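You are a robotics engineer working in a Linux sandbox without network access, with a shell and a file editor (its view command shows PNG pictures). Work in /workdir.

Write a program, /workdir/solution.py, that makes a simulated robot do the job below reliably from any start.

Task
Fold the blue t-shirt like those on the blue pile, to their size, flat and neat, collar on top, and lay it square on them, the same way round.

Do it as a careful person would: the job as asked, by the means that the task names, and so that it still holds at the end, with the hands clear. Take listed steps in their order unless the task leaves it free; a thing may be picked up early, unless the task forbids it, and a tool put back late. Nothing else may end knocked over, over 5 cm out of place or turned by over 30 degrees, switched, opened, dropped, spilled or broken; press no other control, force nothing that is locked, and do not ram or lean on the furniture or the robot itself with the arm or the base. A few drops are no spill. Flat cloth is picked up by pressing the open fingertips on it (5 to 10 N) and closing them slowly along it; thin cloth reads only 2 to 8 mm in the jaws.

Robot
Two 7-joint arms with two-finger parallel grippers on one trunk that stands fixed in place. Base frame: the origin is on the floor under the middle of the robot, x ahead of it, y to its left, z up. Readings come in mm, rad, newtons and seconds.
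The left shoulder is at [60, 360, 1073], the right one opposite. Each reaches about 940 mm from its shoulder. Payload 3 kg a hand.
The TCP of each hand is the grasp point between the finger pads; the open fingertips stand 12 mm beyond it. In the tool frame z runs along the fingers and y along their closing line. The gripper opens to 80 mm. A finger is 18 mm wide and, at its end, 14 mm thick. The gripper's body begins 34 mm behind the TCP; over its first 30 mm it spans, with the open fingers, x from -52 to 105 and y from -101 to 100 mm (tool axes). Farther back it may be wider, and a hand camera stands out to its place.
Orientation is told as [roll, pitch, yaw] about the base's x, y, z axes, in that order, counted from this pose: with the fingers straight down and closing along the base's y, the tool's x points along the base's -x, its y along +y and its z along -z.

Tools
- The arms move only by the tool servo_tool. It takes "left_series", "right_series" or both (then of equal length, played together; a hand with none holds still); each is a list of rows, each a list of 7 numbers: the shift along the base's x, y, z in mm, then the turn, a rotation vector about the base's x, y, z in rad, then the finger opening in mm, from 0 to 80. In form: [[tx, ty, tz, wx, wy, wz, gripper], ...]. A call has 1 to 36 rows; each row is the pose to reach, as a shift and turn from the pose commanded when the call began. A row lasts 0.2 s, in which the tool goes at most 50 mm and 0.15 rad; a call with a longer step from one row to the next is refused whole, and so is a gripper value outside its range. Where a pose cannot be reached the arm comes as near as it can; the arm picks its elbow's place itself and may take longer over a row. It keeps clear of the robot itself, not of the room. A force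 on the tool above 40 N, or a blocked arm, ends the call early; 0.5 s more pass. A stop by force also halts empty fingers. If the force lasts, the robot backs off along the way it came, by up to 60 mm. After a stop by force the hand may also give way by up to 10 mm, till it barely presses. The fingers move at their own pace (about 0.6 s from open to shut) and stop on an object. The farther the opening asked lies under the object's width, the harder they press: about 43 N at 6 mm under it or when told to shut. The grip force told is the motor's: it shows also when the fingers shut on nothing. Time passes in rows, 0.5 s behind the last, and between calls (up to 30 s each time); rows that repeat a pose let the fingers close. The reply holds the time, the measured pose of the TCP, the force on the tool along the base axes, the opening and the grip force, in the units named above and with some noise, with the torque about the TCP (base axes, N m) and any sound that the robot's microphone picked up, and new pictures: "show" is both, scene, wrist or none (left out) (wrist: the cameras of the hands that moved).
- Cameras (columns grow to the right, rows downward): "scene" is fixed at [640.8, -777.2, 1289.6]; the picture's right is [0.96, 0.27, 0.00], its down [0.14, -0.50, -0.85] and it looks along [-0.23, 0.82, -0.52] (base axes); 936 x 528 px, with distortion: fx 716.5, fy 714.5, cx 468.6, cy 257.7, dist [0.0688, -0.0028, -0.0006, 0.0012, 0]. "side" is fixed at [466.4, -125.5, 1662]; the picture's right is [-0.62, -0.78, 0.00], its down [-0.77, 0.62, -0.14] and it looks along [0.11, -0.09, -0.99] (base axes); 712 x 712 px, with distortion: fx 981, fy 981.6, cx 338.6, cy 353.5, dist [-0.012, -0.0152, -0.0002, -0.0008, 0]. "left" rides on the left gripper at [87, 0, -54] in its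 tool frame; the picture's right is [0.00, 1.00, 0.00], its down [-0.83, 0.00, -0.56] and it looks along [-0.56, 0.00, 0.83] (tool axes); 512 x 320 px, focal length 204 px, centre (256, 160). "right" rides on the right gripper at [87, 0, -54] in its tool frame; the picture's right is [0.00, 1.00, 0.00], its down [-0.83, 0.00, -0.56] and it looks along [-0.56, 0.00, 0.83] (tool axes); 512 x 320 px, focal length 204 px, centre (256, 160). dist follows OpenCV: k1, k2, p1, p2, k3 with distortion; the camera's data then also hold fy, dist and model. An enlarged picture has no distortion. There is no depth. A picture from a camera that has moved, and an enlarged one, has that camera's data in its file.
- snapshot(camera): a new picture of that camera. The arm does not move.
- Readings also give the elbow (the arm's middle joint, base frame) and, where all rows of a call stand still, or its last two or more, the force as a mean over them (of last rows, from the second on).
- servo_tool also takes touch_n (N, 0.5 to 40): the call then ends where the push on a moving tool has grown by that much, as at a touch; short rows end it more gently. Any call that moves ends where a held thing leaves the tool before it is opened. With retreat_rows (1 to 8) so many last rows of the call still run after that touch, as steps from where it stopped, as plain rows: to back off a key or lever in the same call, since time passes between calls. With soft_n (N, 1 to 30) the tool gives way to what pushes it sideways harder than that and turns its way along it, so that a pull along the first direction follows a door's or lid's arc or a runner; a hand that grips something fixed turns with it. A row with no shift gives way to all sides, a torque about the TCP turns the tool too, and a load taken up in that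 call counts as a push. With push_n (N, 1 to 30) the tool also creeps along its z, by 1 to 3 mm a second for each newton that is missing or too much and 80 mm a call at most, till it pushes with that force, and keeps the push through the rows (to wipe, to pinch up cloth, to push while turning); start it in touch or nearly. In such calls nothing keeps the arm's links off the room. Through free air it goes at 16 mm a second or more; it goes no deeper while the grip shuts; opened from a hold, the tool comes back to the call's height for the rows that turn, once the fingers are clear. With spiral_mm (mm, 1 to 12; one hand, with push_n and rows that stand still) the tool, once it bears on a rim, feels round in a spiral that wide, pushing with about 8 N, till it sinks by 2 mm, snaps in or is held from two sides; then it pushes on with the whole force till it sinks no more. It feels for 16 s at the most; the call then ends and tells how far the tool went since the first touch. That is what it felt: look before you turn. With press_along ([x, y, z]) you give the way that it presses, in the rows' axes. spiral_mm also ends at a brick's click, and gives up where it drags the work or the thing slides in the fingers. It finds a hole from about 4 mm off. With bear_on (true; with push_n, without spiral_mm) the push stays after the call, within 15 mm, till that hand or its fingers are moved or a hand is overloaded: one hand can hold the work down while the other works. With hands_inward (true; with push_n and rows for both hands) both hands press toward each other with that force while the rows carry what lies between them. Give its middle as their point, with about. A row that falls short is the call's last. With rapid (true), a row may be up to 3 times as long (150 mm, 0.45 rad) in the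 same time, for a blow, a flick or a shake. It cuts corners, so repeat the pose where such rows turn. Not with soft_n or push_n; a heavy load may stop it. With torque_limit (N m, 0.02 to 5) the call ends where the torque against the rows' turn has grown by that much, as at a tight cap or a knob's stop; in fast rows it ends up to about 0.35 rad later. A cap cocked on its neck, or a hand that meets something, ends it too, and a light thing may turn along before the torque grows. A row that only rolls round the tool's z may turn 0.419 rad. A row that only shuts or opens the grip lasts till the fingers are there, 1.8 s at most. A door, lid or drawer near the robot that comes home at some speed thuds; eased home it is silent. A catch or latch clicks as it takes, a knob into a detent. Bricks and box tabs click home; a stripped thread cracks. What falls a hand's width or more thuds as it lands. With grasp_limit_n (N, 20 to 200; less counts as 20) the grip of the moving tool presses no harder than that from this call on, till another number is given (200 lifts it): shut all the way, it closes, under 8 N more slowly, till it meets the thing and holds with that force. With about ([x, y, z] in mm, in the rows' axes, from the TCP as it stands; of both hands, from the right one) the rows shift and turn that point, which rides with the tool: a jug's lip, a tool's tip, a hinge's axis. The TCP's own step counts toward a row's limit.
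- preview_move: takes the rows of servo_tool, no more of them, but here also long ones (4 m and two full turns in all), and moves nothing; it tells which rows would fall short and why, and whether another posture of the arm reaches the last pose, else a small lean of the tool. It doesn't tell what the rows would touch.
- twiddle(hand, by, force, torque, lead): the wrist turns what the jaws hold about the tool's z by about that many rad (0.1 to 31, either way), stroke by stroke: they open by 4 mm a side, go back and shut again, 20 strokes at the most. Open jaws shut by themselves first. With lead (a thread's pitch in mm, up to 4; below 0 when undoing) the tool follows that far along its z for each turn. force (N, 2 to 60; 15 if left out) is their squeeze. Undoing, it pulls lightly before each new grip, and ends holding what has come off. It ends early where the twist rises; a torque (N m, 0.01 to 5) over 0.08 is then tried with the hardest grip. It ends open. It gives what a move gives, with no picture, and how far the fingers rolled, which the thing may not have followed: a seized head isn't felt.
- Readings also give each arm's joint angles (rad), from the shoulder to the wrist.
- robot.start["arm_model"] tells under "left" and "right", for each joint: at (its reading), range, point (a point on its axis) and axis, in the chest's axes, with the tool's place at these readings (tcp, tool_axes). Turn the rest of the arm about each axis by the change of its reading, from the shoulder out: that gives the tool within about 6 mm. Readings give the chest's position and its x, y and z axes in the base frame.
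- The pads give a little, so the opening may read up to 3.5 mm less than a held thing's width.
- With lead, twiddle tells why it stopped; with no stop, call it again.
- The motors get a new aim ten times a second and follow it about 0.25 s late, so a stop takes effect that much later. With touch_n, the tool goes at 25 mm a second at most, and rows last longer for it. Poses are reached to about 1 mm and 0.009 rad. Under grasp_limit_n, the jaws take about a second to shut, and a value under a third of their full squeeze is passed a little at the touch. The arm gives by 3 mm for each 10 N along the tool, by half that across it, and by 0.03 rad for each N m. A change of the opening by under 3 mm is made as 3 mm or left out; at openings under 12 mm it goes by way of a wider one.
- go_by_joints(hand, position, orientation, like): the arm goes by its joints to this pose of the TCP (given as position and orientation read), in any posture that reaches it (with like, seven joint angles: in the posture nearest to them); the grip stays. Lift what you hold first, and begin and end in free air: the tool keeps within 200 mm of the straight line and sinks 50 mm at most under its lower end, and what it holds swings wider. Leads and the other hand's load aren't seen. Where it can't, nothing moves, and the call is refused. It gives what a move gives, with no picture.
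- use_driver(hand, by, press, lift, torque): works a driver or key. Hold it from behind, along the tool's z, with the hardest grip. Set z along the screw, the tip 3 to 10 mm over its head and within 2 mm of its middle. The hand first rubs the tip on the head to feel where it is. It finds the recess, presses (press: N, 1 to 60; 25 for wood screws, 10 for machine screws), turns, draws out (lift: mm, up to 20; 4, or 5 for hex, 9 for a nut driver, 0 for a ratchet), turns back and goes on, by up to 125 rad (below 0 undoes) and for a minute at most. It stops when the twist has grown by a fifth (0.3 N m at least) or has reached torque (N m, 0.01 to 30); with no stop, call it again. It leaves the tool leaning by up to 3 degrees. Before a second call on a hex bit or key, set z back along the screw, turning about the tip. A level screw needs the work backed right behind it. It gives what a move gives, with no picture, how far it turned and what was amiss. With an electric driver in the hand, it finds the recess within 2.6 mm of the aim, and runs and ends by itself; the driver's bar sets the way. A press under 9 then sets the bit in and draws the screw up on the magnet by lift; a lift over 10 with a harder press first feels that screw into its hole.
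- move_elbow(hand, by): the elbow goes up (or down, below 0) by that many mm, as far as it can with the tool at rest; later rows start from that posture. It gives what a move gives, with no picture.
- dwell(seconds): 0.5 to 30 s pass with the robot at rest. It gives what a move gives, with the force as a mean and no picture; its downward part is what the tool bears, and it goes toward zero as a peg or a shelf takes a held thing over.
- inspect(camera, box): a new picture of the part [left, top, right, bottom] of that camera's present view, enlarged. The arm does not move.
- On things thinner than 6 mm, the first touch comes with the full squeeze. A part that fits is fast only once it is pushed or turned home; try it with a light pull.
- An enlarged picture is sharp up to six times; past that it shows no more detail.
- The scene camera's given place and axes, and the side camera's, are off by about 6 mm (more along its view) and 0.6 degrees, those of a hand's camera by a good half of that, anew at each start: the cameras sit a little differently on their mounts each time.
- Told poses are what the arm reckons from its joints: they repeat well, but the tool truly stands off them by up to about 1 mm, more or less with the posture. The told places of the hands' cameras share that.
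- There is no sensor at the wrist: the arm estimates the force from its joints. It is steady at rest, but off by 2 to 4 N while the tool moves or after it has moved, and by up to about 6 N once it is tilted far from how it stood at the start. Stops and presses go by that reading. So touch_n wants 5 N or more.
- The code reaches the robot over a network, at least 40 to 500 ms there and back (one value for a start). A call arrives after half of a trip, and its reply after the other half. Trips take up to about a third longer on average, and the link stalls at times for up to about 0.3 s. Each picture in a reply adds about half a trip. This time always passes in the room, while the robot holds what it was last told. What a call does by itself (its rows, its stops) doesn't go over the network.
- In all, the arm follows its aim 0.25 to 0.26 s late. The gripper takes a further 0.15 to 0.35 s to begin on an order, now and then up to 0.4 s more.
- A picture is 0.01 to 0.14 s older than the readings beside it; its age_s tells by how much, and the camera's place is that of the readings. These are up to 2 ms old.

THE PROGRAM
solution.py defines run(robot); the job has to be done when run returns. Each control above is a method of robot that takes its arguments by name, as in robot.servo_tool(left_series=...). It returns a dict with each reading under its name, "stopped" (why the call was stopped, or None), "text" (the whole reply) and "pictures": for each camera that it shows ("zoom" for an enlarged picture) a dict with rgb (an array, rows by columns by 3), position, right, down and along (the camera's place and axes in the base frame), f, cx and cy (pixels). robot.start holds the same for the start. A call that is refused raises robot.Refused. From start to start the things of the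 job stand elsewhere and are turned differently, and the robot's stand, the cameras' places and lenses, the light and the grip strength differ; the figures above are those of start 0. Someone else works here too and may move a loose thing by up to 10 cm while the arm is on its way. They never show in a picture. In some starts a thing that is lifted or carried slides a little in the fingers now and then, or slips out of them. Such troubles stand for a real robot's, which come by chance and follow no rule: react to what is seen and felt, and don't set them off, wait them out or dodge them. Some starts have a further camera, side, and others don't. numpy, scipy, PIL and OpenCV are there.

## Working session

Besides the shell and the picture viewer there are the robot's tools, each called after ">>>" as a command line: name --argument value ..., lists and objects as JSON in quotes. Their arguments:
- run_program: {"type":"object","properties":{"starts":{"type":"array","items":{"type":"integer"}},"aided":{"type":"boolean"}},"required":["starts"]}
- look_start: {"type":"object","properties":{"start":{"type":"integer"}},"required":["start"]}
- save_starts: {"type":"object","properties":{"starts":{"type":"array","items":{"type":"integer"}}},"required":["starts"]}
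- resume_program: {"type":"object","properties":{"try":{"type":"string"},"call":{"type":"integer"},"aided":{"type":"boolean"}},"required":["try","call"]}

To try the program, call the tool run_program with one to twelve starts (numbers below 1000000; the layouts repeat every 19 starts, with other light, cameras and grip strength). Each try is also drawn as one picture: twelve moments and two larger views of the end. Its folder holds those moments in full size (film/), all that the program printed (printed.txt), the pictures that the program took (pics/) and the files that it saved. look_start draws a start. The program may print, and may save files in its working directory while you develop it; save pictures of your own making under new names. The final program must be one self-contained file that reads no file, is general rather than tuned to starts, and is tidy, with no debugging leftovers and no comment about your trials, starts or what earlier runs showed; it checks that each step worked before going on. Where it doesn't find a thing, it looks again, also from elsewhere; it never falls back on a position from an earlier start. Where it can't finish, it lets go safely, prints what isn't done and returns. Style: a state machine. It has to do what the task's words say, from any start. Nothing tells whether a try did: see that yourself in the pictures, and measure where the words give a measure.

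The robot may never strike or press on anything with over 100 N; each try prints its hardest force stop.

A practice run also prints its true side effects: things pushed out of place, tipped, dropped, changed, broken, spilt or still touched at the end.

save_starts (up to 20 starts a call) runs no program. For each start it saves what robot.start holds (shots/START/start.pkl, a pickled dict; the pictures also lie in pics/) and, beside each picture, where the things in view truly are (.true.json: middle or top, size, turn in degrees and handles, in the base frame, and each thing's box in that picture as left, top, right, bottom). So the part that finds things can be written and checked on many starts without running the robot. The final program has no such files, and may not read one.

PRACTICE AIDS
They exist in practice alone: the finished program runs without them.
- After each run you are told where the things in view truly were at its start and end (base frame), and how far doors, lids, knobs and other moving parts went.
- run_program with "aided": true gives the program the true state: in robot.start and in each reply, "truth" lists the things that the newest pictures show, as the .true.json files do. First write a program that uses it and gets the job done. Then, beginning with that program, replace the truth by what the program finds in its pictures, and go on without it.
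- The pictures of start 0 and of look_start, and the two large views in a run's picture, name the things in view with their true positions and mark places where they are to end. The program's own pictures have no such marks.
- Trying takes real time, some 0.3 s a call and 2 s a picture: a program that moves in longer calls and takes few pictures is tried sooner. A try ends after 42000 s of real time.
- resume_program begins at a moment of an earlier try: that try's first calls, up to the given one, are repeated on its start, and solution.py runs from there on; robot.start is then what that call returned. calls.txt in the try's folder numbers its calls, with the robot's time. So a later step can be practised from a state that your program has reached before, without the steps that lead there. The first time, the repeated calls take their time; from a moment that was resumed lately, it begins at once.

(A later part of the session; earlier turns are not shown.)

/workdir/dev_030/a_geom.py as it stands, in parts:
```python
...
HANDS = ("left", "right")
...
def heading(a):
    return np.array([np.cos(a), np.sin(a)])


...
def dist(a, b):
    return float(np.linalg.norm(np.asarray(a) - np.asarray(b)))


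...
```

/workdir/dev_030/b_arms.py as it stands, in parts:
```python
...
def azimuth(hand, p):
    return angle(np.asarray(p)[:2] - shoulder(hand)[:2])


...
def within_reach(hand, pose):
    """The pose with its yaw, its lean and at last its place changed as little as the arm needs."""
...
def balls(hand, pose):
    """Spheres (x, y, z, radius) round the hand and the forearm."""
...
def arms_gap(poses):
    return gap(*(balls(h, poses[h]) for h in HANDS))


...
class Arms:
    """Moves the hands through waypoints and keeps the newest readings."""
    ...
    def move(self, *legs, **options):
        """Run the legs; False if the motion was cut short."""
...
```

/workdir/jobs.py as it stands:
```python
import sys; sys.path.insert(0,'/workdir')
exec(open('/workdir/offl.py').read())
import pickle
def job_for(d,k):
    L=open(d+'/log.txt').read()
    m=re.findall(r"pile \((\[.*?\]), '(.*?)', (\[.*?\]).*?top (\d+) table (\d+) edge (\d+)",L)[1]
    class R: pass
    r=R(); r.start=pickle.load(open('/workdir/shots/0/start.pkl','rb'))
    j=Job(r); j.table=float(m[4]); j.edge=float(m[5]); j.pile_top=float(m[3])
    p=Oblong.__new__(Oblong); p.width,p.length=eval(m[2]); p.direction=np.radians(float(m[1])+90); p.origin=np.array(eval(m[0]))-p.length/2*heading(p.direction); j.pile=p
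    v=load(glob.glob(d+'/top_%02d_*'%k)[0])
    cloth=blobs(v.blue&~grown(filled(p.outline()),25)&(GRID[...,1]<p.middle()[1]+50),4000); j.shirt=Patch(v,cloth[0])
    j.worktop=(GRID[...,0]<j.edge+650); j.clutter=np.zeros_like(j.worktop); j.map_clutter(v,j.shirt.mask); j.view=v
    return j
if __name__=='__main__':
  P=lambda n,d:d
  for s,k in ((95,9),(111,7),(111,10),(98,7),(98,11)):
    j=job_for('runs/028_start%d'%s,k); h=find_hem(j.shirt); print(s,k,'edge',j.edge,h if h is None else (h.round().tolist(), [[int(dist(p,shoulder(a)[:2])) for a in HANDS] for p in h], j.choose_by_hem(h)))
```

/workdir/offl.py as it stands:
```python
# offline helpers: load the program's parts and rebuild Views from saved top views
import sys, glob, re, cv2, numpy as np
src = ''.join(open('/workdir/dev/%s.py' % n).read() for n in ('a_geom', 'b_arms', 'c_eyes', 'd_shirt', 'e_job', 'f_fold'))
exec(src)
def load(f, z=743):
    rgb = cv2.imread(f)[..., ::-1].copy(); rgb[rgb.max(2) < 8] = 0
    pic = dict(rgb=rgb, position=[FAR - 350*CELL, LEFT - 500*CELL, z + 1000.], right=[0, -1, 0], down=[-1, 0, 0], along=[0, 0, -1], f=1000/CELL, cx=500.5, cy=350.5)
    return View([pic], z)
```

View /workdir/v/a.jpg

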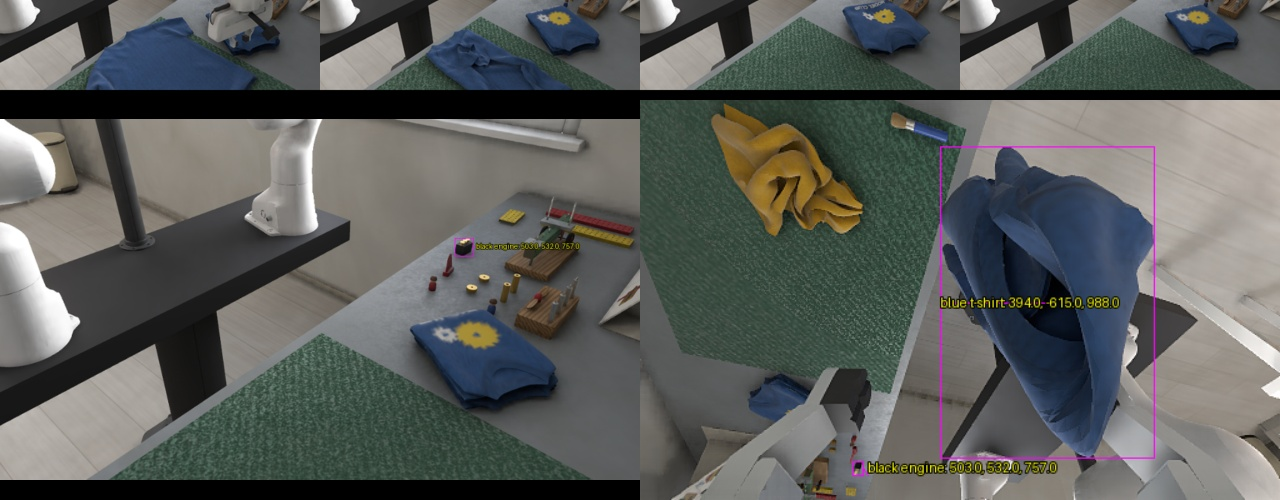

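```bash
cd /workdir; cut -c1-200 runs/030_start114/log.txt | grep -v "^\[" | head -70; python3 tops.py 360 5 runs/030_start114/top_0[4-9]* runs/030_start114/top_1*; for s in 115 126 128 131; do grep -B8 -A3 "would meet" runs/030_start$s/log.txt | cut -c1-420 | head -14; done
```

```text
   move_elbow left [-0.3 -0.4 -0.2  2.2 -0.1  1.3 -2.4]
   move_elbow right [ 0.  -0.4 -0.5  2.2 -0.2  1.3 -2.3]
   pile ([733, 38], '-88.9', [183, 222], '0.92') top 780 table 740 edge 440
   pile ([735, 39], '-88.8', [182, 221], '0.93') top 778 table 740 edge 440
   look 3 area 32 gear None ([[551, -262, 743], [607, -234, 742], [634, -303, 741], [561, -124, 742], [649, -206, 742]], 0.22, 805.0)
   pinch {'r': ([693, -219, 758], 4.8, [3.3, -0.0, -0.0], -0.1)}
   spot [530, -502] 1.30
   look 4 area 46 gear [524, -433] ([[610, -200, 745], [623, -210, 742], [537, -458, 745], [592, -505, 741], [552, -491, 848]], 0.28, 873.0)
   pinch {'l': ([626, -191, 756], 6.9, [-2.6, -0.0, -0.0], 0.5)}
   spot [446, -272] 0.10
   spot [446, -282] 0.10
   let go {'l': ([490, -95, 765], 6.4), 'r': ([490, -469, 765], 4.4)}
   look 5 area 49 gear [459, -350] ([[482, -111, 748], [537, -84, 747], [574, -403, 751], [609, -363, 744], [505, -458, 755]], 0.34, 778.0)
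   pinch {'r': ([484, -468, 754], 7.7, [1.6, -0.0, 0.0], -0.3)}
   spot [530, -502] 1.30
   look 6 area 45 gear [511, -424] ([[619, -207, 749], [619, -206, 742], [521, -488, 749], [608, -500, 755], [544, -494, 860]], 0.27, 888.0)
   pinch {'l': ([595, -184, 756], 4.8, [-1.5, 0.0, -0.0], 0.5)}
   spot [446, -272] 0.10
   spot [446, -282] 0.10
   let go {'l': ([490, -91, 765], 4.5), 'r': ([490, -473, 765], 6.8)}
   look 7 area 57 gear None ([[525, -81, 746], [592, -110, 750], [597, -448, 745], [612, -396, 748], [499, -466, 758]], 0.39, 790.0)
   pinch {'r': ([469, -472, 754], 4.0, [1.4, 0.0, 0.0], -0.3)}
   spot [530, -502] 1.30
   look 8 area 47 gear [521, -442] ([[640, -182, 742], [637, -221, 741], [525, -483, 745], [594, -487, 745], [552, -499, 865]], 0.28, 891.0)
   pinch {'l': ([571, -195, 757], 6.9, [-1.1, 0.0, -0.0], 0.5)}
   spot [446, -272] 0.10
   spot [446, -282] 0.10
   let go {'l': ([490, -89, 765], 4.0), 'r': ([490, -475, 765], 3.8)}
   look 9 area 51 gear None ([[557, -87, 751], [557, -95, 742], [591, -418, 741], [620, -394, 743], [499, -463, 758]], 0.36, 779.0)
   pinch {'r': ([470, -475, 754], 3.7, [1.5, 0.0, 0.0], -0.2)}
   spot [530, -502] 1.30
   look 10 area 52 gear [521, -455] ([[632, -178, 743], [609, -220, 742], [523, -505, 743], [591, -507, 741], [552, -499, 861]], 0.31, 887.0)
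   pinch {'l': ([568, -198, 757], 7.8, [-1.3, 0.0, -0.0], 0.5)}
   spot [446, -272] 0.10
   spot [446, -282] 0.10
   let go {'l': ([490, -89, 765], 7.4), 'r': ([490, -475, 765], 3.5)}
   look 11 area 49 gear None ([[542, -77, 744], [517, -104, 741], [576, -417, 742], [615, -379, 746], [485, -462, 758]], 0.34, 778.0)
   pinch {'r': ([462, -470, 754], 4.3, [1.6, -0.0, 0.0], -0.1)}
   spot [530, -502] 1.30
   look 12 area 50 gear [525, -453] ([[666, -179, 750], [608, -210, 742], [525, -495, 741], [590, -501, 743], [538, -485, 858]], 0.29, 889.0)
   let go {'r': ([530, -502, 800], 4.2)}
   pinch {'r': ([652, -203, 755], 3.9, [3.6, -0.0, -0.0], 0.1)}
   spot [530, -502] 1.30
   look 13 area 57 gear None ([[520, -532, 858], [591, -338, 759], [624, -81, 755], [625, -315, 749], [607, -196, 742]], 0.34, 876.0)
   pinch {'l': ([618, -98, 754], 3.5, [-2.7, -0.0, -0.0], 0.6)}
   spot [446, -272] 0.10
   spot [446, -272] 0.10
   let go {'l': ([490, -48, 765], 3.4), 'r': ([490, -495, 765], 3.8)}
   look 14 area 86 gear None ([[485, -529, 751], [641, -291, 750], [492, -25, 754], [715, -373, 747], [622, -133, 742]], 0.58, 770.0)
   move_elbow left [-2.  -0.4  2.8  2.1  0.3  0.6 -0.4]
   pinch {'l': ([466, -40, 757], 4.4, [-1.0, 0.0, -0.0], 2.6), 'r': ([693, -365, 755], 3.5, [2.2, -0.0, 0.0], -0.1)}
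   spot [446, -272] 0.10
   spot [446, -272] 0.10
   let go {'l': ([490, -57, 765], 4.2), 'r': ([490, -486, 765], 3.5)}
   look 15 area 96 gear None ([[756, -401, 746], [684, -117, 742], [508, -61, 750], [488, -460, 742], [516, -217, 748]], 0.63, 777.0)
   move_elbow left [-1.9 -0.5  2.7  2.   0.3  0.7 -0.4]
   pinch {'l': ([490, -57, 758], 8.4, [-0.9, 0.0, -0.0], 2.5), 'r': ([741, -380, 754], 3.6, [2.2, -0.0, 0.0], -0.2)}
   spot [446, -272] 0.10
   spot [446, -272] 0.10
   let go {'l': ([490, -48, 765], 4.7), 'r': ([490, -495, 765], 3.5)}
   go_by_joints left [ 0.  -0.4 -0.5  2.2 -0.2  1.3 -2.3]
   truth [[470, -523, 751], [647, -269, 753], [471, -3, 751], [716, -293, 742], [537, -101, 742]] {'centre': [522.0, -240.0, 749.0], 'corners': [[426.0, -82.0, 759.0], [470.0, -523.0, 751.0], [718.0, 
[585/86 #32] spread
   pinch {'l': ([591, -40, 756], 3.0, [-1.5, 0.0, -0.0], 0.3)}
   spot [373, -208] 0.00
   spot [373, -208] 0.00
[1155/115 #39] assess
   let go {'l': ([388, 12, 765], 2.6), 'r': ([388, -429, 765], 4.3)}
   look 5 area 76 gear None ([[581, -96, 754], [397, 11, 756], [576, -218, 743], [536, -421, 744], [412, -415, 741]], 0.52, 771.0)
[1305/127 #44] hang_by_hem
   !! #45 left hand out of reach, approached as far as the arm can: row 16 (row 16: the arm would meet the other arm; short by 12.0 mm and 0.017 rad)
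       {'left_position': [373.5, 24.4, 871.1], 'left_orientation': [-0.002, 0.0, -0.539], 'left_contact_force': [-0.6, -1.7, 0.9], 'left_torque': [0.31, -0.05, 0.36], 'left_grip_width': 33.7, 'left_joint angles': [0.262, 0.133, 0.538, 2.536, -0.138, 0.496, 0.379], 'left_elbow': [157.1, 289.9, 1376.9], 'right_position': [561.9, -96.9, 865.8], 'right_orientation': [0.0, -0.002, 2.623], 'right_contact_force': [1.0, 0.6,
   move_elbow right [-0.  -0.4 -0.5  2.2 -0.2  1.3 -2.3]
   pinch {'l': ([372, 10, 754], 2.6, [-0.5, 0.0, -0.0], 0.3), 'r': ([562, -96, 755], 5.9, [2.6, -0.0, 0.0], 0.0)}
   let go {'r': ([544, -402, 764], 8.0), 'l': ([544, 27, 764], 3.4)}
   look 17 area 94 gear None ([[785, -345, 753], [759, -31, 742], [553, -6, 741], [513, -403, 771], [587, -218, 746]], 0.63, 778.0)
   flat False fit 0.02 ([513, -182], np.float64(0.21))
[7275/520 #183] hang_by_hem
   pinch {'l': ([756, -44, 756], 2.9, [-3.8, 0.2, -0.1], 0.4), 'r': ([779, -327, 754], 2.7, [1.7, -0.0, 0.0], -0.4)}
   spot [488, -156] 0.10
[7655/552 #191] lay_sideways
   spot [678, -51] -1.47
   !! #193 right hand out of reach, approached as far as the arm can: row 14 (row 14: the arm would meet the other arm; short by 7.0 mm and 0.07 rad)
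       {'left_position': [780.4, -147.6, 1204.1], 'left_orientation': [-0.267, 0.719, 2.142], 'left_contact_force': [-0.3, 0.0, 2.3], 'left_torque': [0.15, 0.2, -0.12], 'left_grip_width': 2.7, 'left_joint angles': [0.278, 0.953, 0.819, 0.742, -0.805, 0.88, -3.192], 'left_elbow': [323.0, 223.1, 1209.9], 'right_position': [552.1, -221.2, 1204.2], 'right_orientation': [-0.002, 0.005, 0.164], 'right_contact_force': [0.2,
[7764/560 #193] recover
   let go {'l': ([780, -148, 1204], 2.7)}
   pinch {'l': ([321, 191, 756], 2.2, [-0.5, -0.2, 0.1], 0.3), 'r': ([566, 59, 755], 3.4, [2.6, -0.0, 0.0], -0.1)}
   spot [373, 2] -0.10
[1847/159 #53] lay_sideways
   spot [415, 117] -1.47
[2084/172 #56] assess
   let go {'l': ([556, 131, 764], 2.2), 'r': ([287, 103, 764], 3.4)}
   look 6 area 95 gear None ([[304, 97, 755], [533, 123, 762], [566, -178, 741], [263, -114, 741], [405, -117, 741]], 0.62, 782.0)
[2138/181 #61] hang_by_hem
   !! #62 left hand out of reach, approached as far as the arm can: row 15 (row 15: the arm would meet the other arm; short by 28.0 mm and 0.087 rad)
       {'left_position': [315.6, 209.6, 933.4], 'left_orientation': [0.047, 0.211, -0.309], 'left_contact_force': [0.7, 1.0, -0.3], 'left_torque': [0.04, 0.31, 0.19], 'left_grip_width': 42.8, 'left_joint angles': [-0.283, -0.628, 0.901, 2.84, 0.545, 1.04, -0.211], 'left_elbow': [-59.8, 258.0, 1359.0], 'right_position': [525.3, 109.7, 928.0], 'right_orientation': [0.017, 0.108, -3.01], 'right_contact_force': [1.3, 1.1
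   move_elbow left [ 0.4 -0.4  0.1  2.9  0.1  0.9  0.2]
   move_elbow left [-0.  -0.4 -0.4  2.2 -0.2  1.3 -2.3]
[2837/187 #62] assess
   let go {'r': ([485, -392, 764], 2.5), 'l': ([485, 58, 764], 5.2)}
   look 7 area 76 gear None ([[665, -11, 742], [494, 54, 748], [668, -177, 741], [609, -339, 744], [471, -334, 742]], 0.52, 771.0)
[2890/194 #67] hang_by_hem
   pinch {'l': ([478, 71, 756], 5.9, [-0.5, 0.2, -0.1], -0.0), 'r': ([645, -13, 754], 2.2, [1.9, -0.0, 0.0], -0.4)}
   spot [426, -156] 0.00
[3462/228 #75] lay_sideways
   spot [614, -62] -1.47
   !! #78 right hand out of reach, approached as far as the arm can: row 19 (row 19: the arm would meet the other arm; short by 3.0 mm and 0.0 rad)
       {'left_position': [764.9, -215.7, 934.7], 'left_orientation': [0.541, 0.482, -2.915], 'left_contact_force': [-20.9, -2.2, 1.2], 'left_torque': [0.05, 0.34, -0.05], 'left_grip_width': 4.0, 'left_joint angles': [0.302, 1.445, 1.108, 0.696, -1.368, 0.702, -1.997], 'left_elbow': [341.8, 195.1, 1076.2], 'right_position': [496.6, -243.1, 941.8], 'right_orientation': [0.019, 0.007, -0.71], 'right_contact_force': [25.
[3751/242 #78] recover
   let go {'l': ([765, -216, 935], 4.0)}
```

View /workdir/v/a.jpg

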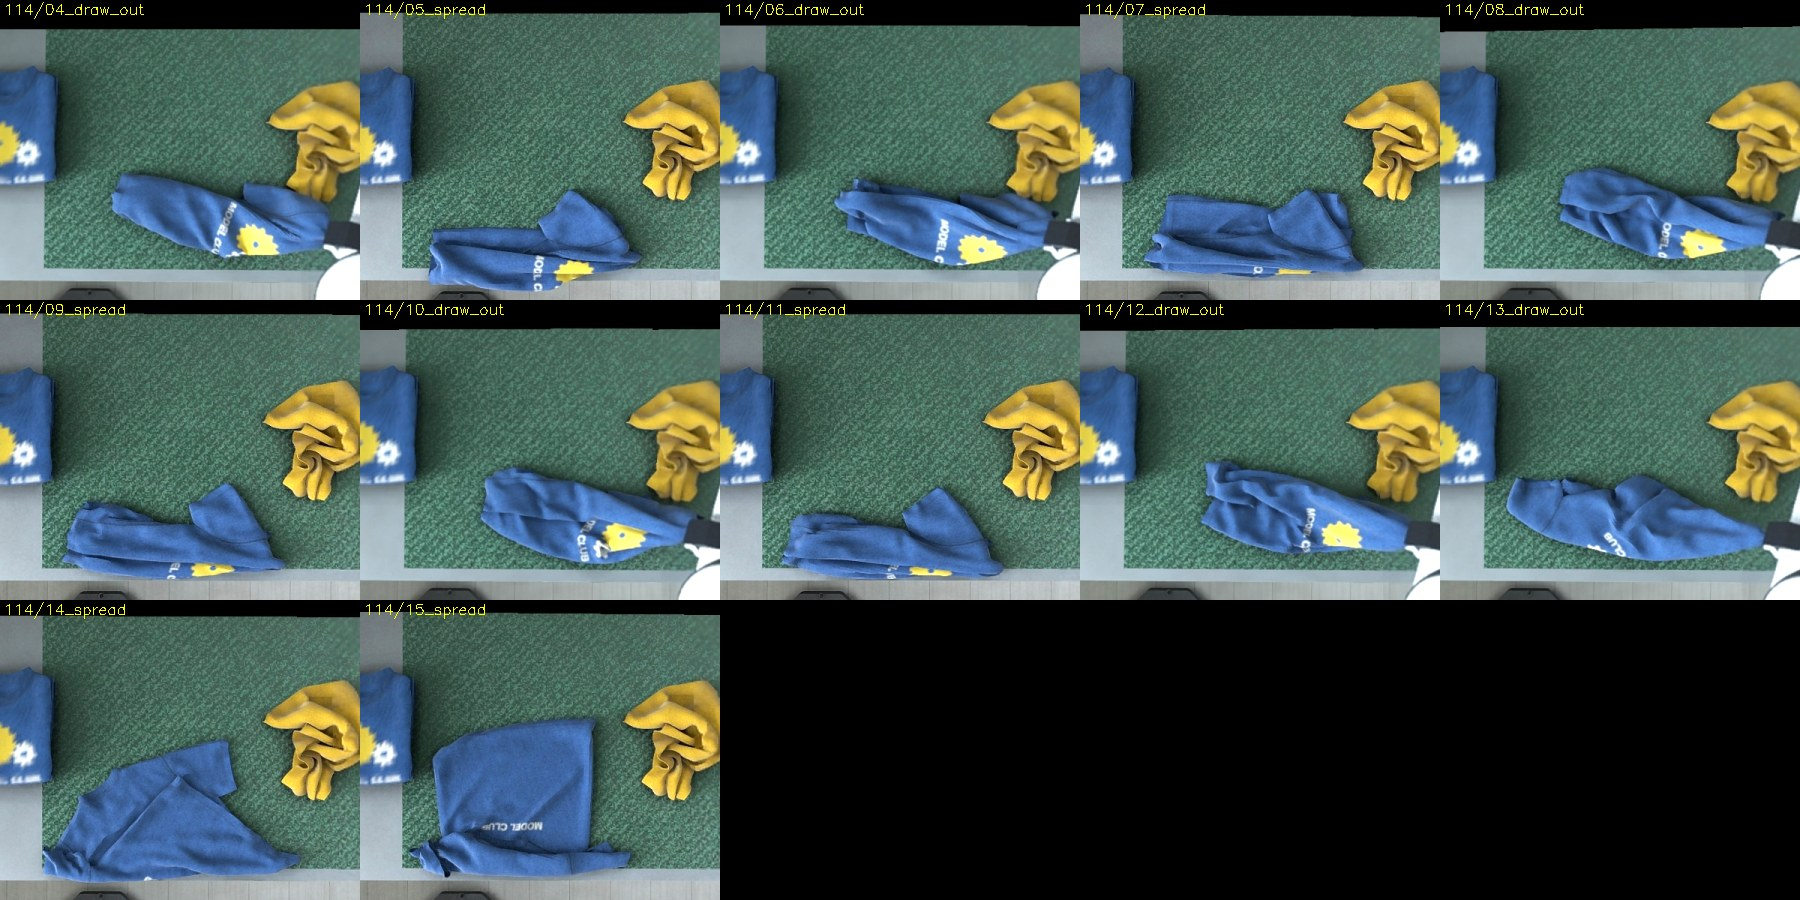

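```bash
cd /workdir; cat > cl.py <<'E'
exec(open('/workdir/offl.py').read())
class R: pass
for f in sorted(glob.glob('runs/0[23][0-9]_start*/log.txt')):
    ls=open(f).read().split('\n'); st=''
    for i,l in enumerate(ls):
        if l.startswith('['): st=l.split()[-1]
        if 'meet the other' in l and i+1<len(ls) and ls[i+1].strip().startswith('{'):
            r=R(); r.start=eval(ls[i+1].strip().split('} {')[0]+'}'); a=Arms(r); p=a.pose
            B={h:balls(h,p[h]) for h in HANDS}; D=np.linalg.norm(B['left'][:,None,:3]-B['right'][None,:,:3],axis=2)-B['left'][:,None,3]-B['right'][None,:,3]
            q=p['right'].copy(); q[4:6]+=0.35*heading(azimuth('right',q))
            print(f[5:18],st,'gap %.0f'%D.min(),np.unravel_index(D.argmin(),D.shape)[0].item(),np.unravel_index(D.argmin(),D.shape)[1].item(),'leaned %.0f'%arms_gap({**p,'right':within_reach('right',q)}),[ (p[h][:3].round().tolist(),p[h][3:6].round(1).tolist()) for h in HANDS],[int(dist(r.start[h+'_elbow'],B[h][-1,:3])) for h in HANDS])
E
python3 cl.py
```

```text
027_start88/l spread gap 39 1 8 leaned 23 [([545.0, -15.0, 864.0], [-1.2, 0.1, -0.2]), ([868.0, -21.0, 857.0], [3.6, 0.6, 0.3])] [46, 14]
027_start88/l spread gap 36 5 9 leaned 19 [([546.0, -18.0, 870.0], [-1.2, 0.1, -0.2]), ([871.0, -20.0, 865.0], [3.6, 0.6, 0.3])] [49, 20]
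027_start91/l hang_by_hem gap 61 6 6 leaned 63 [([321.0, 218.0, 933.0], [-0.4, -0.2, 0.1]), ([529.0, 100.0, 934.0], [3.2, 0.1, 0.0])] [69, 42]
027_start91/l hang_by_hem gap 61 6 6 leaned 61 [([312.0, 219.0, 933.0], [-0.4, -0.2, 0.1]), ([529.0, 100.0, 934.0], [3.2, 0.1, 0.0])] [71, 42]
027_start91/l hang_by_hem gap 65 6 7 leaned 65 [([309.0, 232.0, 926.0], [-0.3, -0.3, 0.1]), ([538.0, 107.0, 916.0], [3.2, 0.1, -0.0])] [65, 42]
027_start91/l hang_by_hem gap 63 6 7 leaned 62 [([324.0, 210.0, 936.0], [-0.4, -0.1, 0.1]), ([530.0, 95.0, 937.0], [3.2, 0.1, -0.0])] [74, 42]
028_start111/ take_tail gap 93 2 10 leaned 99 [([493.0, -260.0, 1186.0], [-3.1, 0.5, 0.0]), ([520.0, -565.0, 866.0], [1.3, 0.0, -0.0])] [43, 72]
028_start111/ take_tail gap 92 2 10 leaned 99 [([494.0, -260.0, 1187.0], [-3.1, 0.5, -0.0]), ([519.0, -565.0, 866.0], [1.3, 0.0, -0.0])] [46, 76]
030_start115/ hang_by_hem gap 77 6 8 leaned 75 [([374.0, 24.0, 871.0], [-0.5, -0.0, -0.0]), ([562.0, -97.0, 866.0], [2.6, -0.0, 0.0])] [23, 74]
030_start126/ lay_sideways gap 44 7 2 leaned 62 [([780.0, -148.0, 1204.0], [-4.0, 0.6, -0.4]), ([552.0, -221.0, 1204.0], [0.2, -0.0, -0.0])] [44, 22]
030_start128/ hang_by_hem gap 46 6 7 leaned 45 [([316.0, 210.0, 933.0], [-0.3, -0.2, 0.1]), ([525.0, 110.0, 928.0], [3.3, 0.1, -0.0])] [153, 0]
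030_start131/ lay_sideways gap 30 7 2 leaned 52 [([765.0, -216.0, 935.0], [-3.1, 0.5, -0.4]), ([497.0, -243.0, 942.0], [-0.7, 0.0, 0.0])] [64, 16]
```

```bash
cd /workdir; for s in 115 117 119 120 123 124 126 128 129 130; do echo $s $(sed -n '/flat True/,/lay_on_pile\|begin_anew/p' runs/030_start$s/log.txt | grep look | sed -E 's/.*, ([0-9.]+)\)$/\1/' | tr '\n' ' '); done; grep -h "truth" runs/030_start130/log.txt | head -1; python3 - <<'E'
import cv2,glob,numpy as np
ims=[]
for s in (115,123,129,130):
    im=cv2.imread('/workdir/runs/030_start%d/film.png'%s); ims.append(im[600:])
cv2.imwrite('/workdir/v/a.jpg',np.vstack(ims))
E
```

```text
115 771.0 778.0 783.0
117 773.0 785.0 798.0
119 772.0 780.0 781.0
120 777.0 777.0 782.0
123 777.0 776.0 779.0 775.0
124 773.0 782.0 780.0
126 771.0 774.0 776.0
128 776.0 780.0 784.0
129 773.0 782.0 780.0
130 775.0 780.0 784.0
   truth [[622, -8, 785], [559, -69, 796], [527, -59, 790], [575, 28, 794], [625, -51, 783]] {'centre': [528.0, -8.0, 795.0], 'corners': [[398.0, -43.0, 794.0], [596.0, -133.0, 796.0], [659.0, 39.0, 793.0], [479.0, 115.0, 794.0]], 'top_z': 817.0, 'lies_open': 0.28}
```

View /workdir/v/a.jpg

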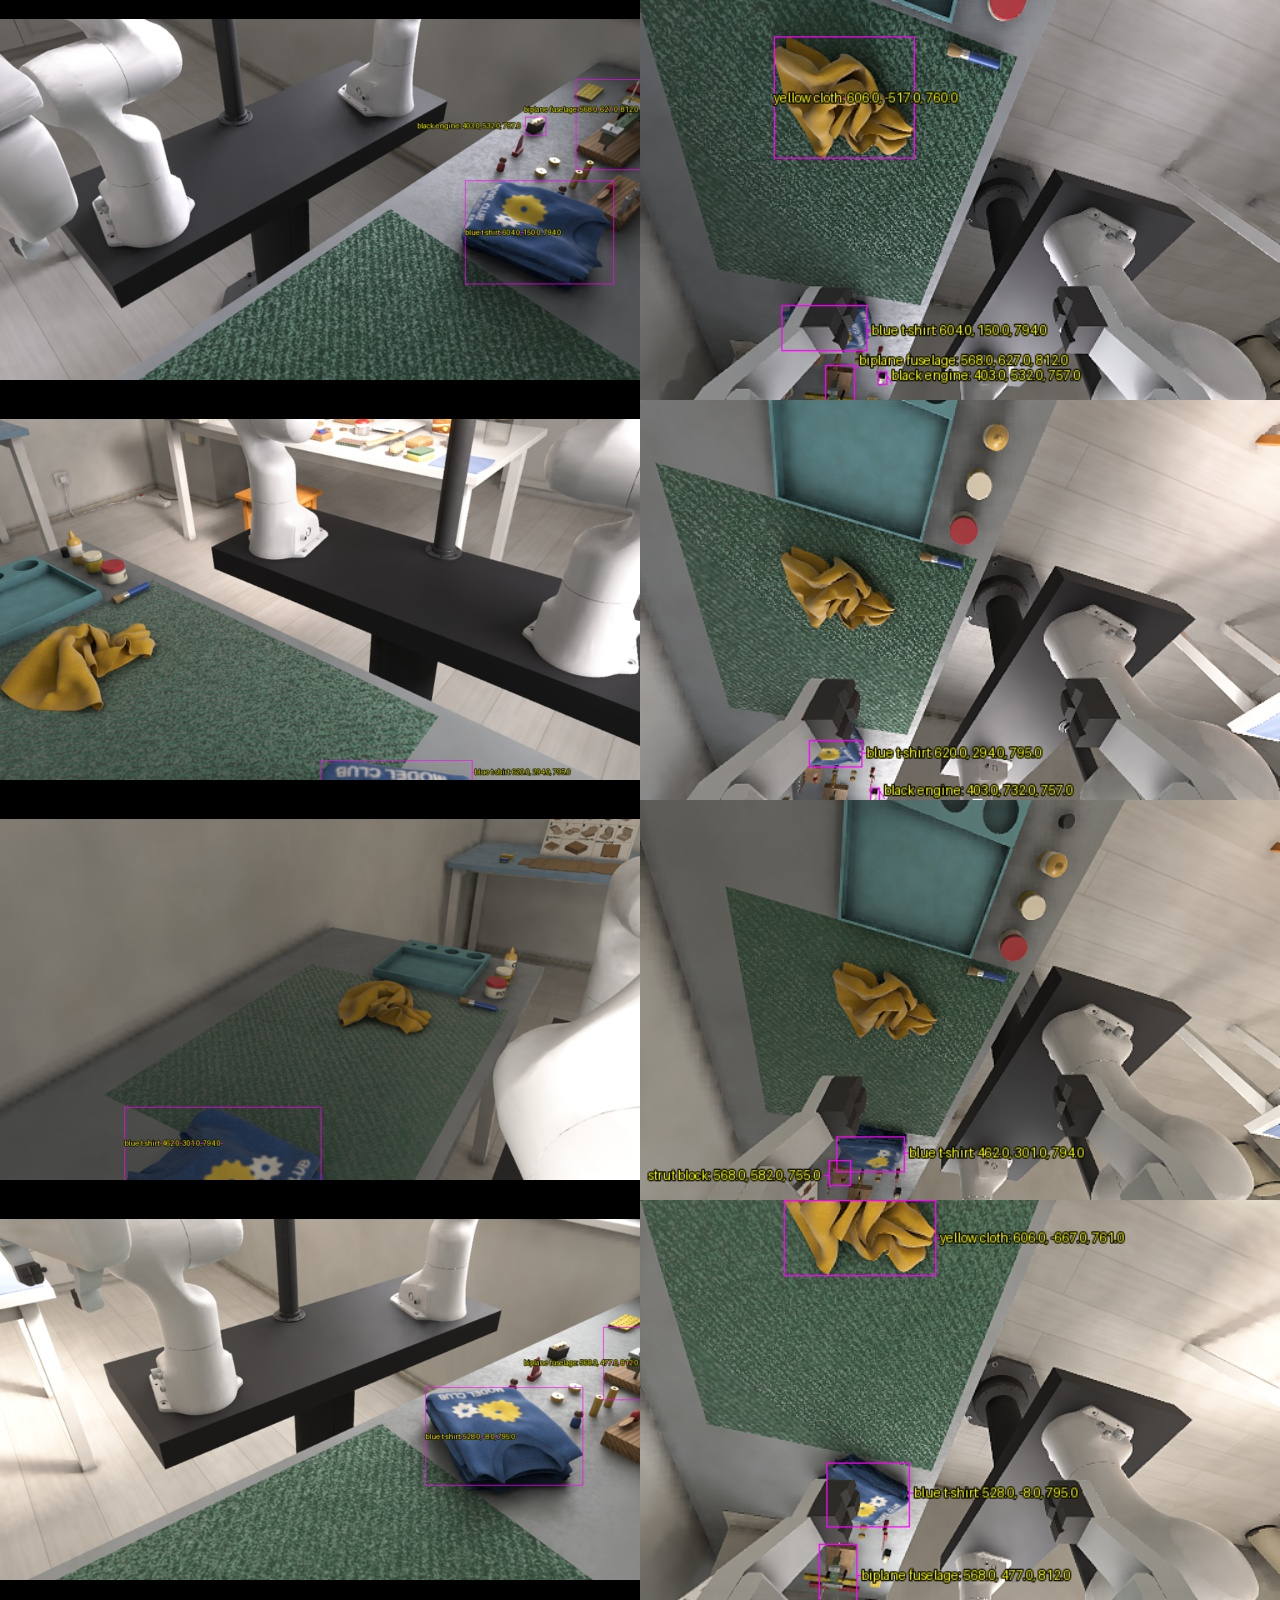

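```bash
cd /workdir; grep -B4 -A5 "passed its limit" runs/030_start130/log.txt | cut -c1-900; grep -B5 -A5 "left the tool" runs/030_start115/log.txt | cut -c1-300; grep -h -A1 "passed its limit" runs/028_*/log.txt | cut -c1-900; grep -h pinch runs/028_*/log.txt runs/030_*/log.txt | grep -o "\], [0-9.]*, \[" | awk '{gsub(",","",$2); if ($2<0.7) z++; n++} END {print z, n}'
```

```text
[1921/152 #51] assess
   let go {'l': ([388, -103, 764], 4.1), 'r': ([388, -545, 764], 4.4)}
   look 6 area 79 gear [455, -372] ([[397, -93, 742], [454, -297, 742], [375, -551, 789], [618, -213, 746], [549, -460, 742]], 0.54, 801.0)
[2065/164 #56] spread
   !! #61 stopped in row 8 (right hand): the force on the tool passed its limit at 54 N (the readings are from after the stop); the commanded pose is now the measured one
       {'left_position': [598.3, -218.1, 754.3], 'left_orientation': [-0.012, 0.002, -2.108], 'left_contact_force': [-1.9, -0.9, 2.8], 'left_torque': [0.16, -0.21, -0.08], 'left_grip_width': 6.9, 'left_joint angles': [0.572, 1.419, 0.635, 0.696, -0.688, 1.176, -1.11], 'left_elbow': [303.9, 144.0, 1055.1], 'right_position': [390.8, -559.7, 752.4], 'right_orientation': [0.0, 0.009, 1.028], 'right_contact_force': [-0.2, 1.9, -0.7], 'right_torque': [-0.05, 0.4, 0.05], 'right_grip_width': 7.4, 'right_joint angles': [-0.429, 0.374, -0.061, 2.702, 0.199, 0.068, -1.714], 'right_elbow': [233.1, -444.9, 1337.0]} {'show': 'none', 'push_n': 7}
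   pinch {'l': ([598, -218, 754], 4.1, [-2.1, -0.0, -0.0], 0.6), 'r': ([391, -560, 752], 6.9, [1.0, 0.0, 0.0], -0.1)}
   spot [373, -324] 0.00
   spot [373, -324] 0.00
[2648/201 #65] assess
   let go {'l': ([780, -46, 766], 2.6), 'r': ([780, -330, 762], 3.3)}
   look 11 area 142 gear None ([[797, -29, 744], [800, -348, 743], [497, -340, 741], [498, -16, 741], [381, -184, 742]], 0.94, 774.0)
   flat True fit 0.81 ([365, -182], np.float64(-0.01))
[5306/448 #140] fold_sides
   P slant 25
   !! #144 stopped in row 8 (right hand): the held thing left the tool; the commanded pose is now the measured one
   pinch {'r': ([748, -37, 755], 2.6, [3.1, -0.0, 0.0], -0.3)}
   let go {'r': ([745, -151, 765], 2.6)}
   pinch {'r': ([745, -333, 755], 2.0, [3.1, -0.0, 0.0], -0.3)}
   let go {'r': ([745, -222, 765], 2.0)}
   look 12 area 106 gear None ([[796, -143, 765], [797, -214, 768], [521, -308, 741], [534, -26, 741], [396, -180, 742]], 0.7, 771.0)
   !! #169 stopped in row 6 (right hand): the force on the tool passed its limit at 40 N (the readings are from after the stop); the commanded pose is now the measured one
       {'left_position': [671.3, -220.2, 758.0], 'left_orientation': [0.007, 0.407, 2.297], 'left_contact_force': [-0.2, 1.5, 2.6], 'left_torque': [-0.22, -0.06, 0.03], 'left_grip_width': 24.2, 'left_joint angles': [0.593, 1.307, 0.279, 0.937, -0.346, 0.527, -3.108], 'left_elbow': [317.1, 159.1, 1078.9], 'right_position': [498.0, -572.5, 753.8], 'right_orientation': [-0.002, 0.201, 1.115], 'right_contact_force': [-0.1, -0.4, 0.9], 'right_torque': [-0.25, -0.11, 0.12], 'right_grip_width': 26.2, 'right_joint angles': [-0.323, 0.501, -0.124, 2.367, -0.475, 0.312, -1.094], 'right_elbow': [269.0, -440.9, 1311.0]} {'show': 'none', 'push_n': 7}
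   !! #170 stopped in row 3 (right hand): the force on the tool passed its limit at 46 N (the readings are from after the stop); the commanded pose is now the measured one
       {'left_position': [671.6, -220.6, 758.1], 'left_orientation': [0.011, 0.412, 2.299], 'left_contact_force': [-0.3, 0.3, 4.2], 'left_torque': [-0.14, -0.06, 0.01], 'left_grip_width': 7.7, 'left_joint angles': [0.592, 1.311, 0.281, 0.935, -0.346, 0.522, -3.108], 'left_elbow': [317.9, 159.0, 1078.1], 'right_position': [497.6, -572.0, 753.8], 'right_orientation': [-0.003, 0.201, 1.115], 'right_contact_force': [0.5, -0.7, 1.2], 'right_torque': [-0.11, -0.05, 0.03], 'right_grip_width': 3.0, 'right_joint angles': [-0.321, 0.501, -0.126, 2.368, -0.475, 0.311, -1.093], 'right_elbow': [268.9, -439.9, 1310.9]} {'show': 'none'}
--
   !! #129 stopped in row 7 (right hand): the force on the tool passed its limit at 40 N (the readings are from after the stop); the commanded pose is now the measured one
       {'left_position': [440.9, 601.6, 1170.1], 'left_orientation': [0.005, -0.002, -1.883], 'left_contact_force': [-1.6, -1.2, -1.1], 'left_torque': [0.11, -0.17, 0.16], 'left_grip_width': 79.9, 'left_joint angles': [0.18, -0.443, -0.63, 2.175, -0.257, 1.337, -2.225], 'left_elbow': [-5.0, 421.1, 1387.1], 'right_position': [514.9, -460.9, 752.4], 'right_orientation': [0.0, 0.002, 2.272], 'right_contact_force': [-1.1, 0.5, 1.3], 'right_torque': [0.14, -0.05, 0.02], 'right_grip_width': 15.1, 'right_joint angles': [0.157, 0.501, -0.281, 2.433, 0.541, 0.257, -2.889], 'right_elbow': [282.1, -347.8, 1312.0]} {'show': 'none', 'push_n': 7}
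   !! #130 stopped in row 3 (right hand): the force on the tool passed its limit at 40 N (the readings are from after the stop); the commanded pose is now the measured one
       {'left_position': [441.0, 601.5, 1170.1], 'left_orientation': [0.005, -0.002, -1.883], 'left_contact_force': [-1.5, -1.2, -1.0], 'left_torque': [0.08, -0.15, 0.14], 'left_grip_width': 79.9, 'left_joint angles': [0.18, -0.443, -0.63, 2.175, -0.257, 1.337, -2.225], 'left_elbow': [-5.0, 421.1, 1387.1], 'right_position': [514.6, -460.7, 752.5], 'right_orientation': [0.001, 0.0, 2.272], 'right_contact_force': [-0.5, -0.3, 1.0], 'right_torque': [0.3, -0.01, 0.02], 'right_grip_width': 4.0, 'right_joint angles': [0.159, 0.499, -0.283, 2.433, 0.538, 0.26, -2.885], 'right_elbow': [282.1, -347.8, 1312.0]} {'show': 'none'}
--
   !! #129 stopped in row 5 (right hand): the force on the tool passed its limit at 40 N (the readings are from after the stop); the commanded pose is now the measured one
       {'left_position': [583.2, 18.6, 757.1], 'left_orientation': [-0.009, -0.005, -1.455], 'left_contact_force': [0.9, -1.4, 1.4], 'left_torque': [0.17, 0.2, -0.15], 'left_grip_width': 33.8, 'left_joint angles': [0.464, 0.733, 0.11, 1.88, -0.127, 0.539, -0.799], 'left_elbow': [299.1, 230.0, 1253.0], 'right_position': [469.6, -381.7, 753.0], 'right_orientation': [0.0, 0.0, 1.295], 'right_contact_force': [0.4, 0.4, 1.0], 'right_torque': [0.01, 0.05, 0.08], 'right_grip_width': 38.9, 'right_joint angles': [0.237, 0.414, -0.178, 2.609, 0.527, 0.143, -1.744], 'right_elbow': [259.0, -326.9, 1330.1]} {'show': 'none', 'push_n': 7}
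--
   !! #62 stopped in row 5 (right hand): the force on the tool passed its limit at 44 N (the readings are from after the stop); the commanded pose is now the measured one
       {'left_position': [545.6, -257.6, 756.6], 'left_orientation': [-0.005, -0.004, -2.382], 'left_contact_force': [-2.3, -0.7, -0.5], 'left_torque': [0.08, -0.16, -0.08], 'left_grip_width': 34.2, 'left_joint angles': [0.852, 1.271, 0.105, 0.836, -0.113, 1.044, -1.442], 'left_elbow': [267.9, 108.8, 1088.2], 'right_position': [353.4, -439.6, 755.1], 'right_orientation': [0.003, 0.396, 0.756], 'right_contact_force': [0.1, -0.2, 1.2], 'right_torque': [0.05, -0.03, 0.12], 'right_grip_width': 34.9, 'right_joint angles': [-0.634, 0.316, 0.36, 2.73, -0.967, 0.552, -0.093], 'right_elbow': [215.0, -438.1, 1350.1]} {'show': 'none', 'push_n': 7}
4 443
```

```bash
cd /workdir; cat > rl.py <<'E'
exec(open('/workdir/jobs.py').read().split("if __name__")[0])
out=[]
for d in sorted(glob.glob('runs/028_*')+glob.glob('runs/030_*')):
    L=open(d+'/log.txt').read()
    for m in re.finditer(r"spot (\[.*?\]) \S+\n[^\n]*take_tail\n(?:   move[^\n]*\n)*   look (\d+) area (\d+)[^\n]*\n[^\n]*spread\n(?:[^\n]*\n){3,8}?   look \d+ area (\d+)",L):
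        j=job_for(d,int(m[2])); out.append((int(np.linalg.norm(j.shirt.edge-eval(m[1]),axis=1).max()),int(m[3]),int(m[4]),d[-3:],int(m[2])))
for o in sorted(out): print(*o,end=' | ')
E
python3 rl.py
```

```text
321 48 68 107 5 | 323 51 82 t95 5 | 328 43 60 123 4 | 337 52 49 114 10 | 340 45 70 t96 5 | 340 47 51 114 8 | 341 47 52 131 4 | 342 57 79 130 5 | 343 47 83 128 4 | 345 48 75 124 6 | 348 45 57 114 6 | 348 45 57 124 4 | 348 51 77 119 6 | 352 47 80 120 4 | 356 46 49 114 4 | 361 48 63 102 6 | 369 46 78 109 5 | 370 58 95 117 5 | 371 48 72 112 5 | 373 52 72 111 5 | 379 52 81 129 4 | 380 49 76 104 5 | 383 55 88 126 15 | 384 51 76 115 4 | 394 21 76 131 6 | 395 55 79 126 5 | 396 40 67 t96 9 | 396 51 106 109 9 | 401 47 63 t98 5 | 409 59 102 111 12 | 411 59 68 101 5 | 415 57 105 131 10 | 426 49 81 117 14 | 427 51 110 t98 10 | 431 44 76 t99 5 | 432 65 74 110 8 | 432 71 107 128 16 | 441 57 86 114 13 | 
```

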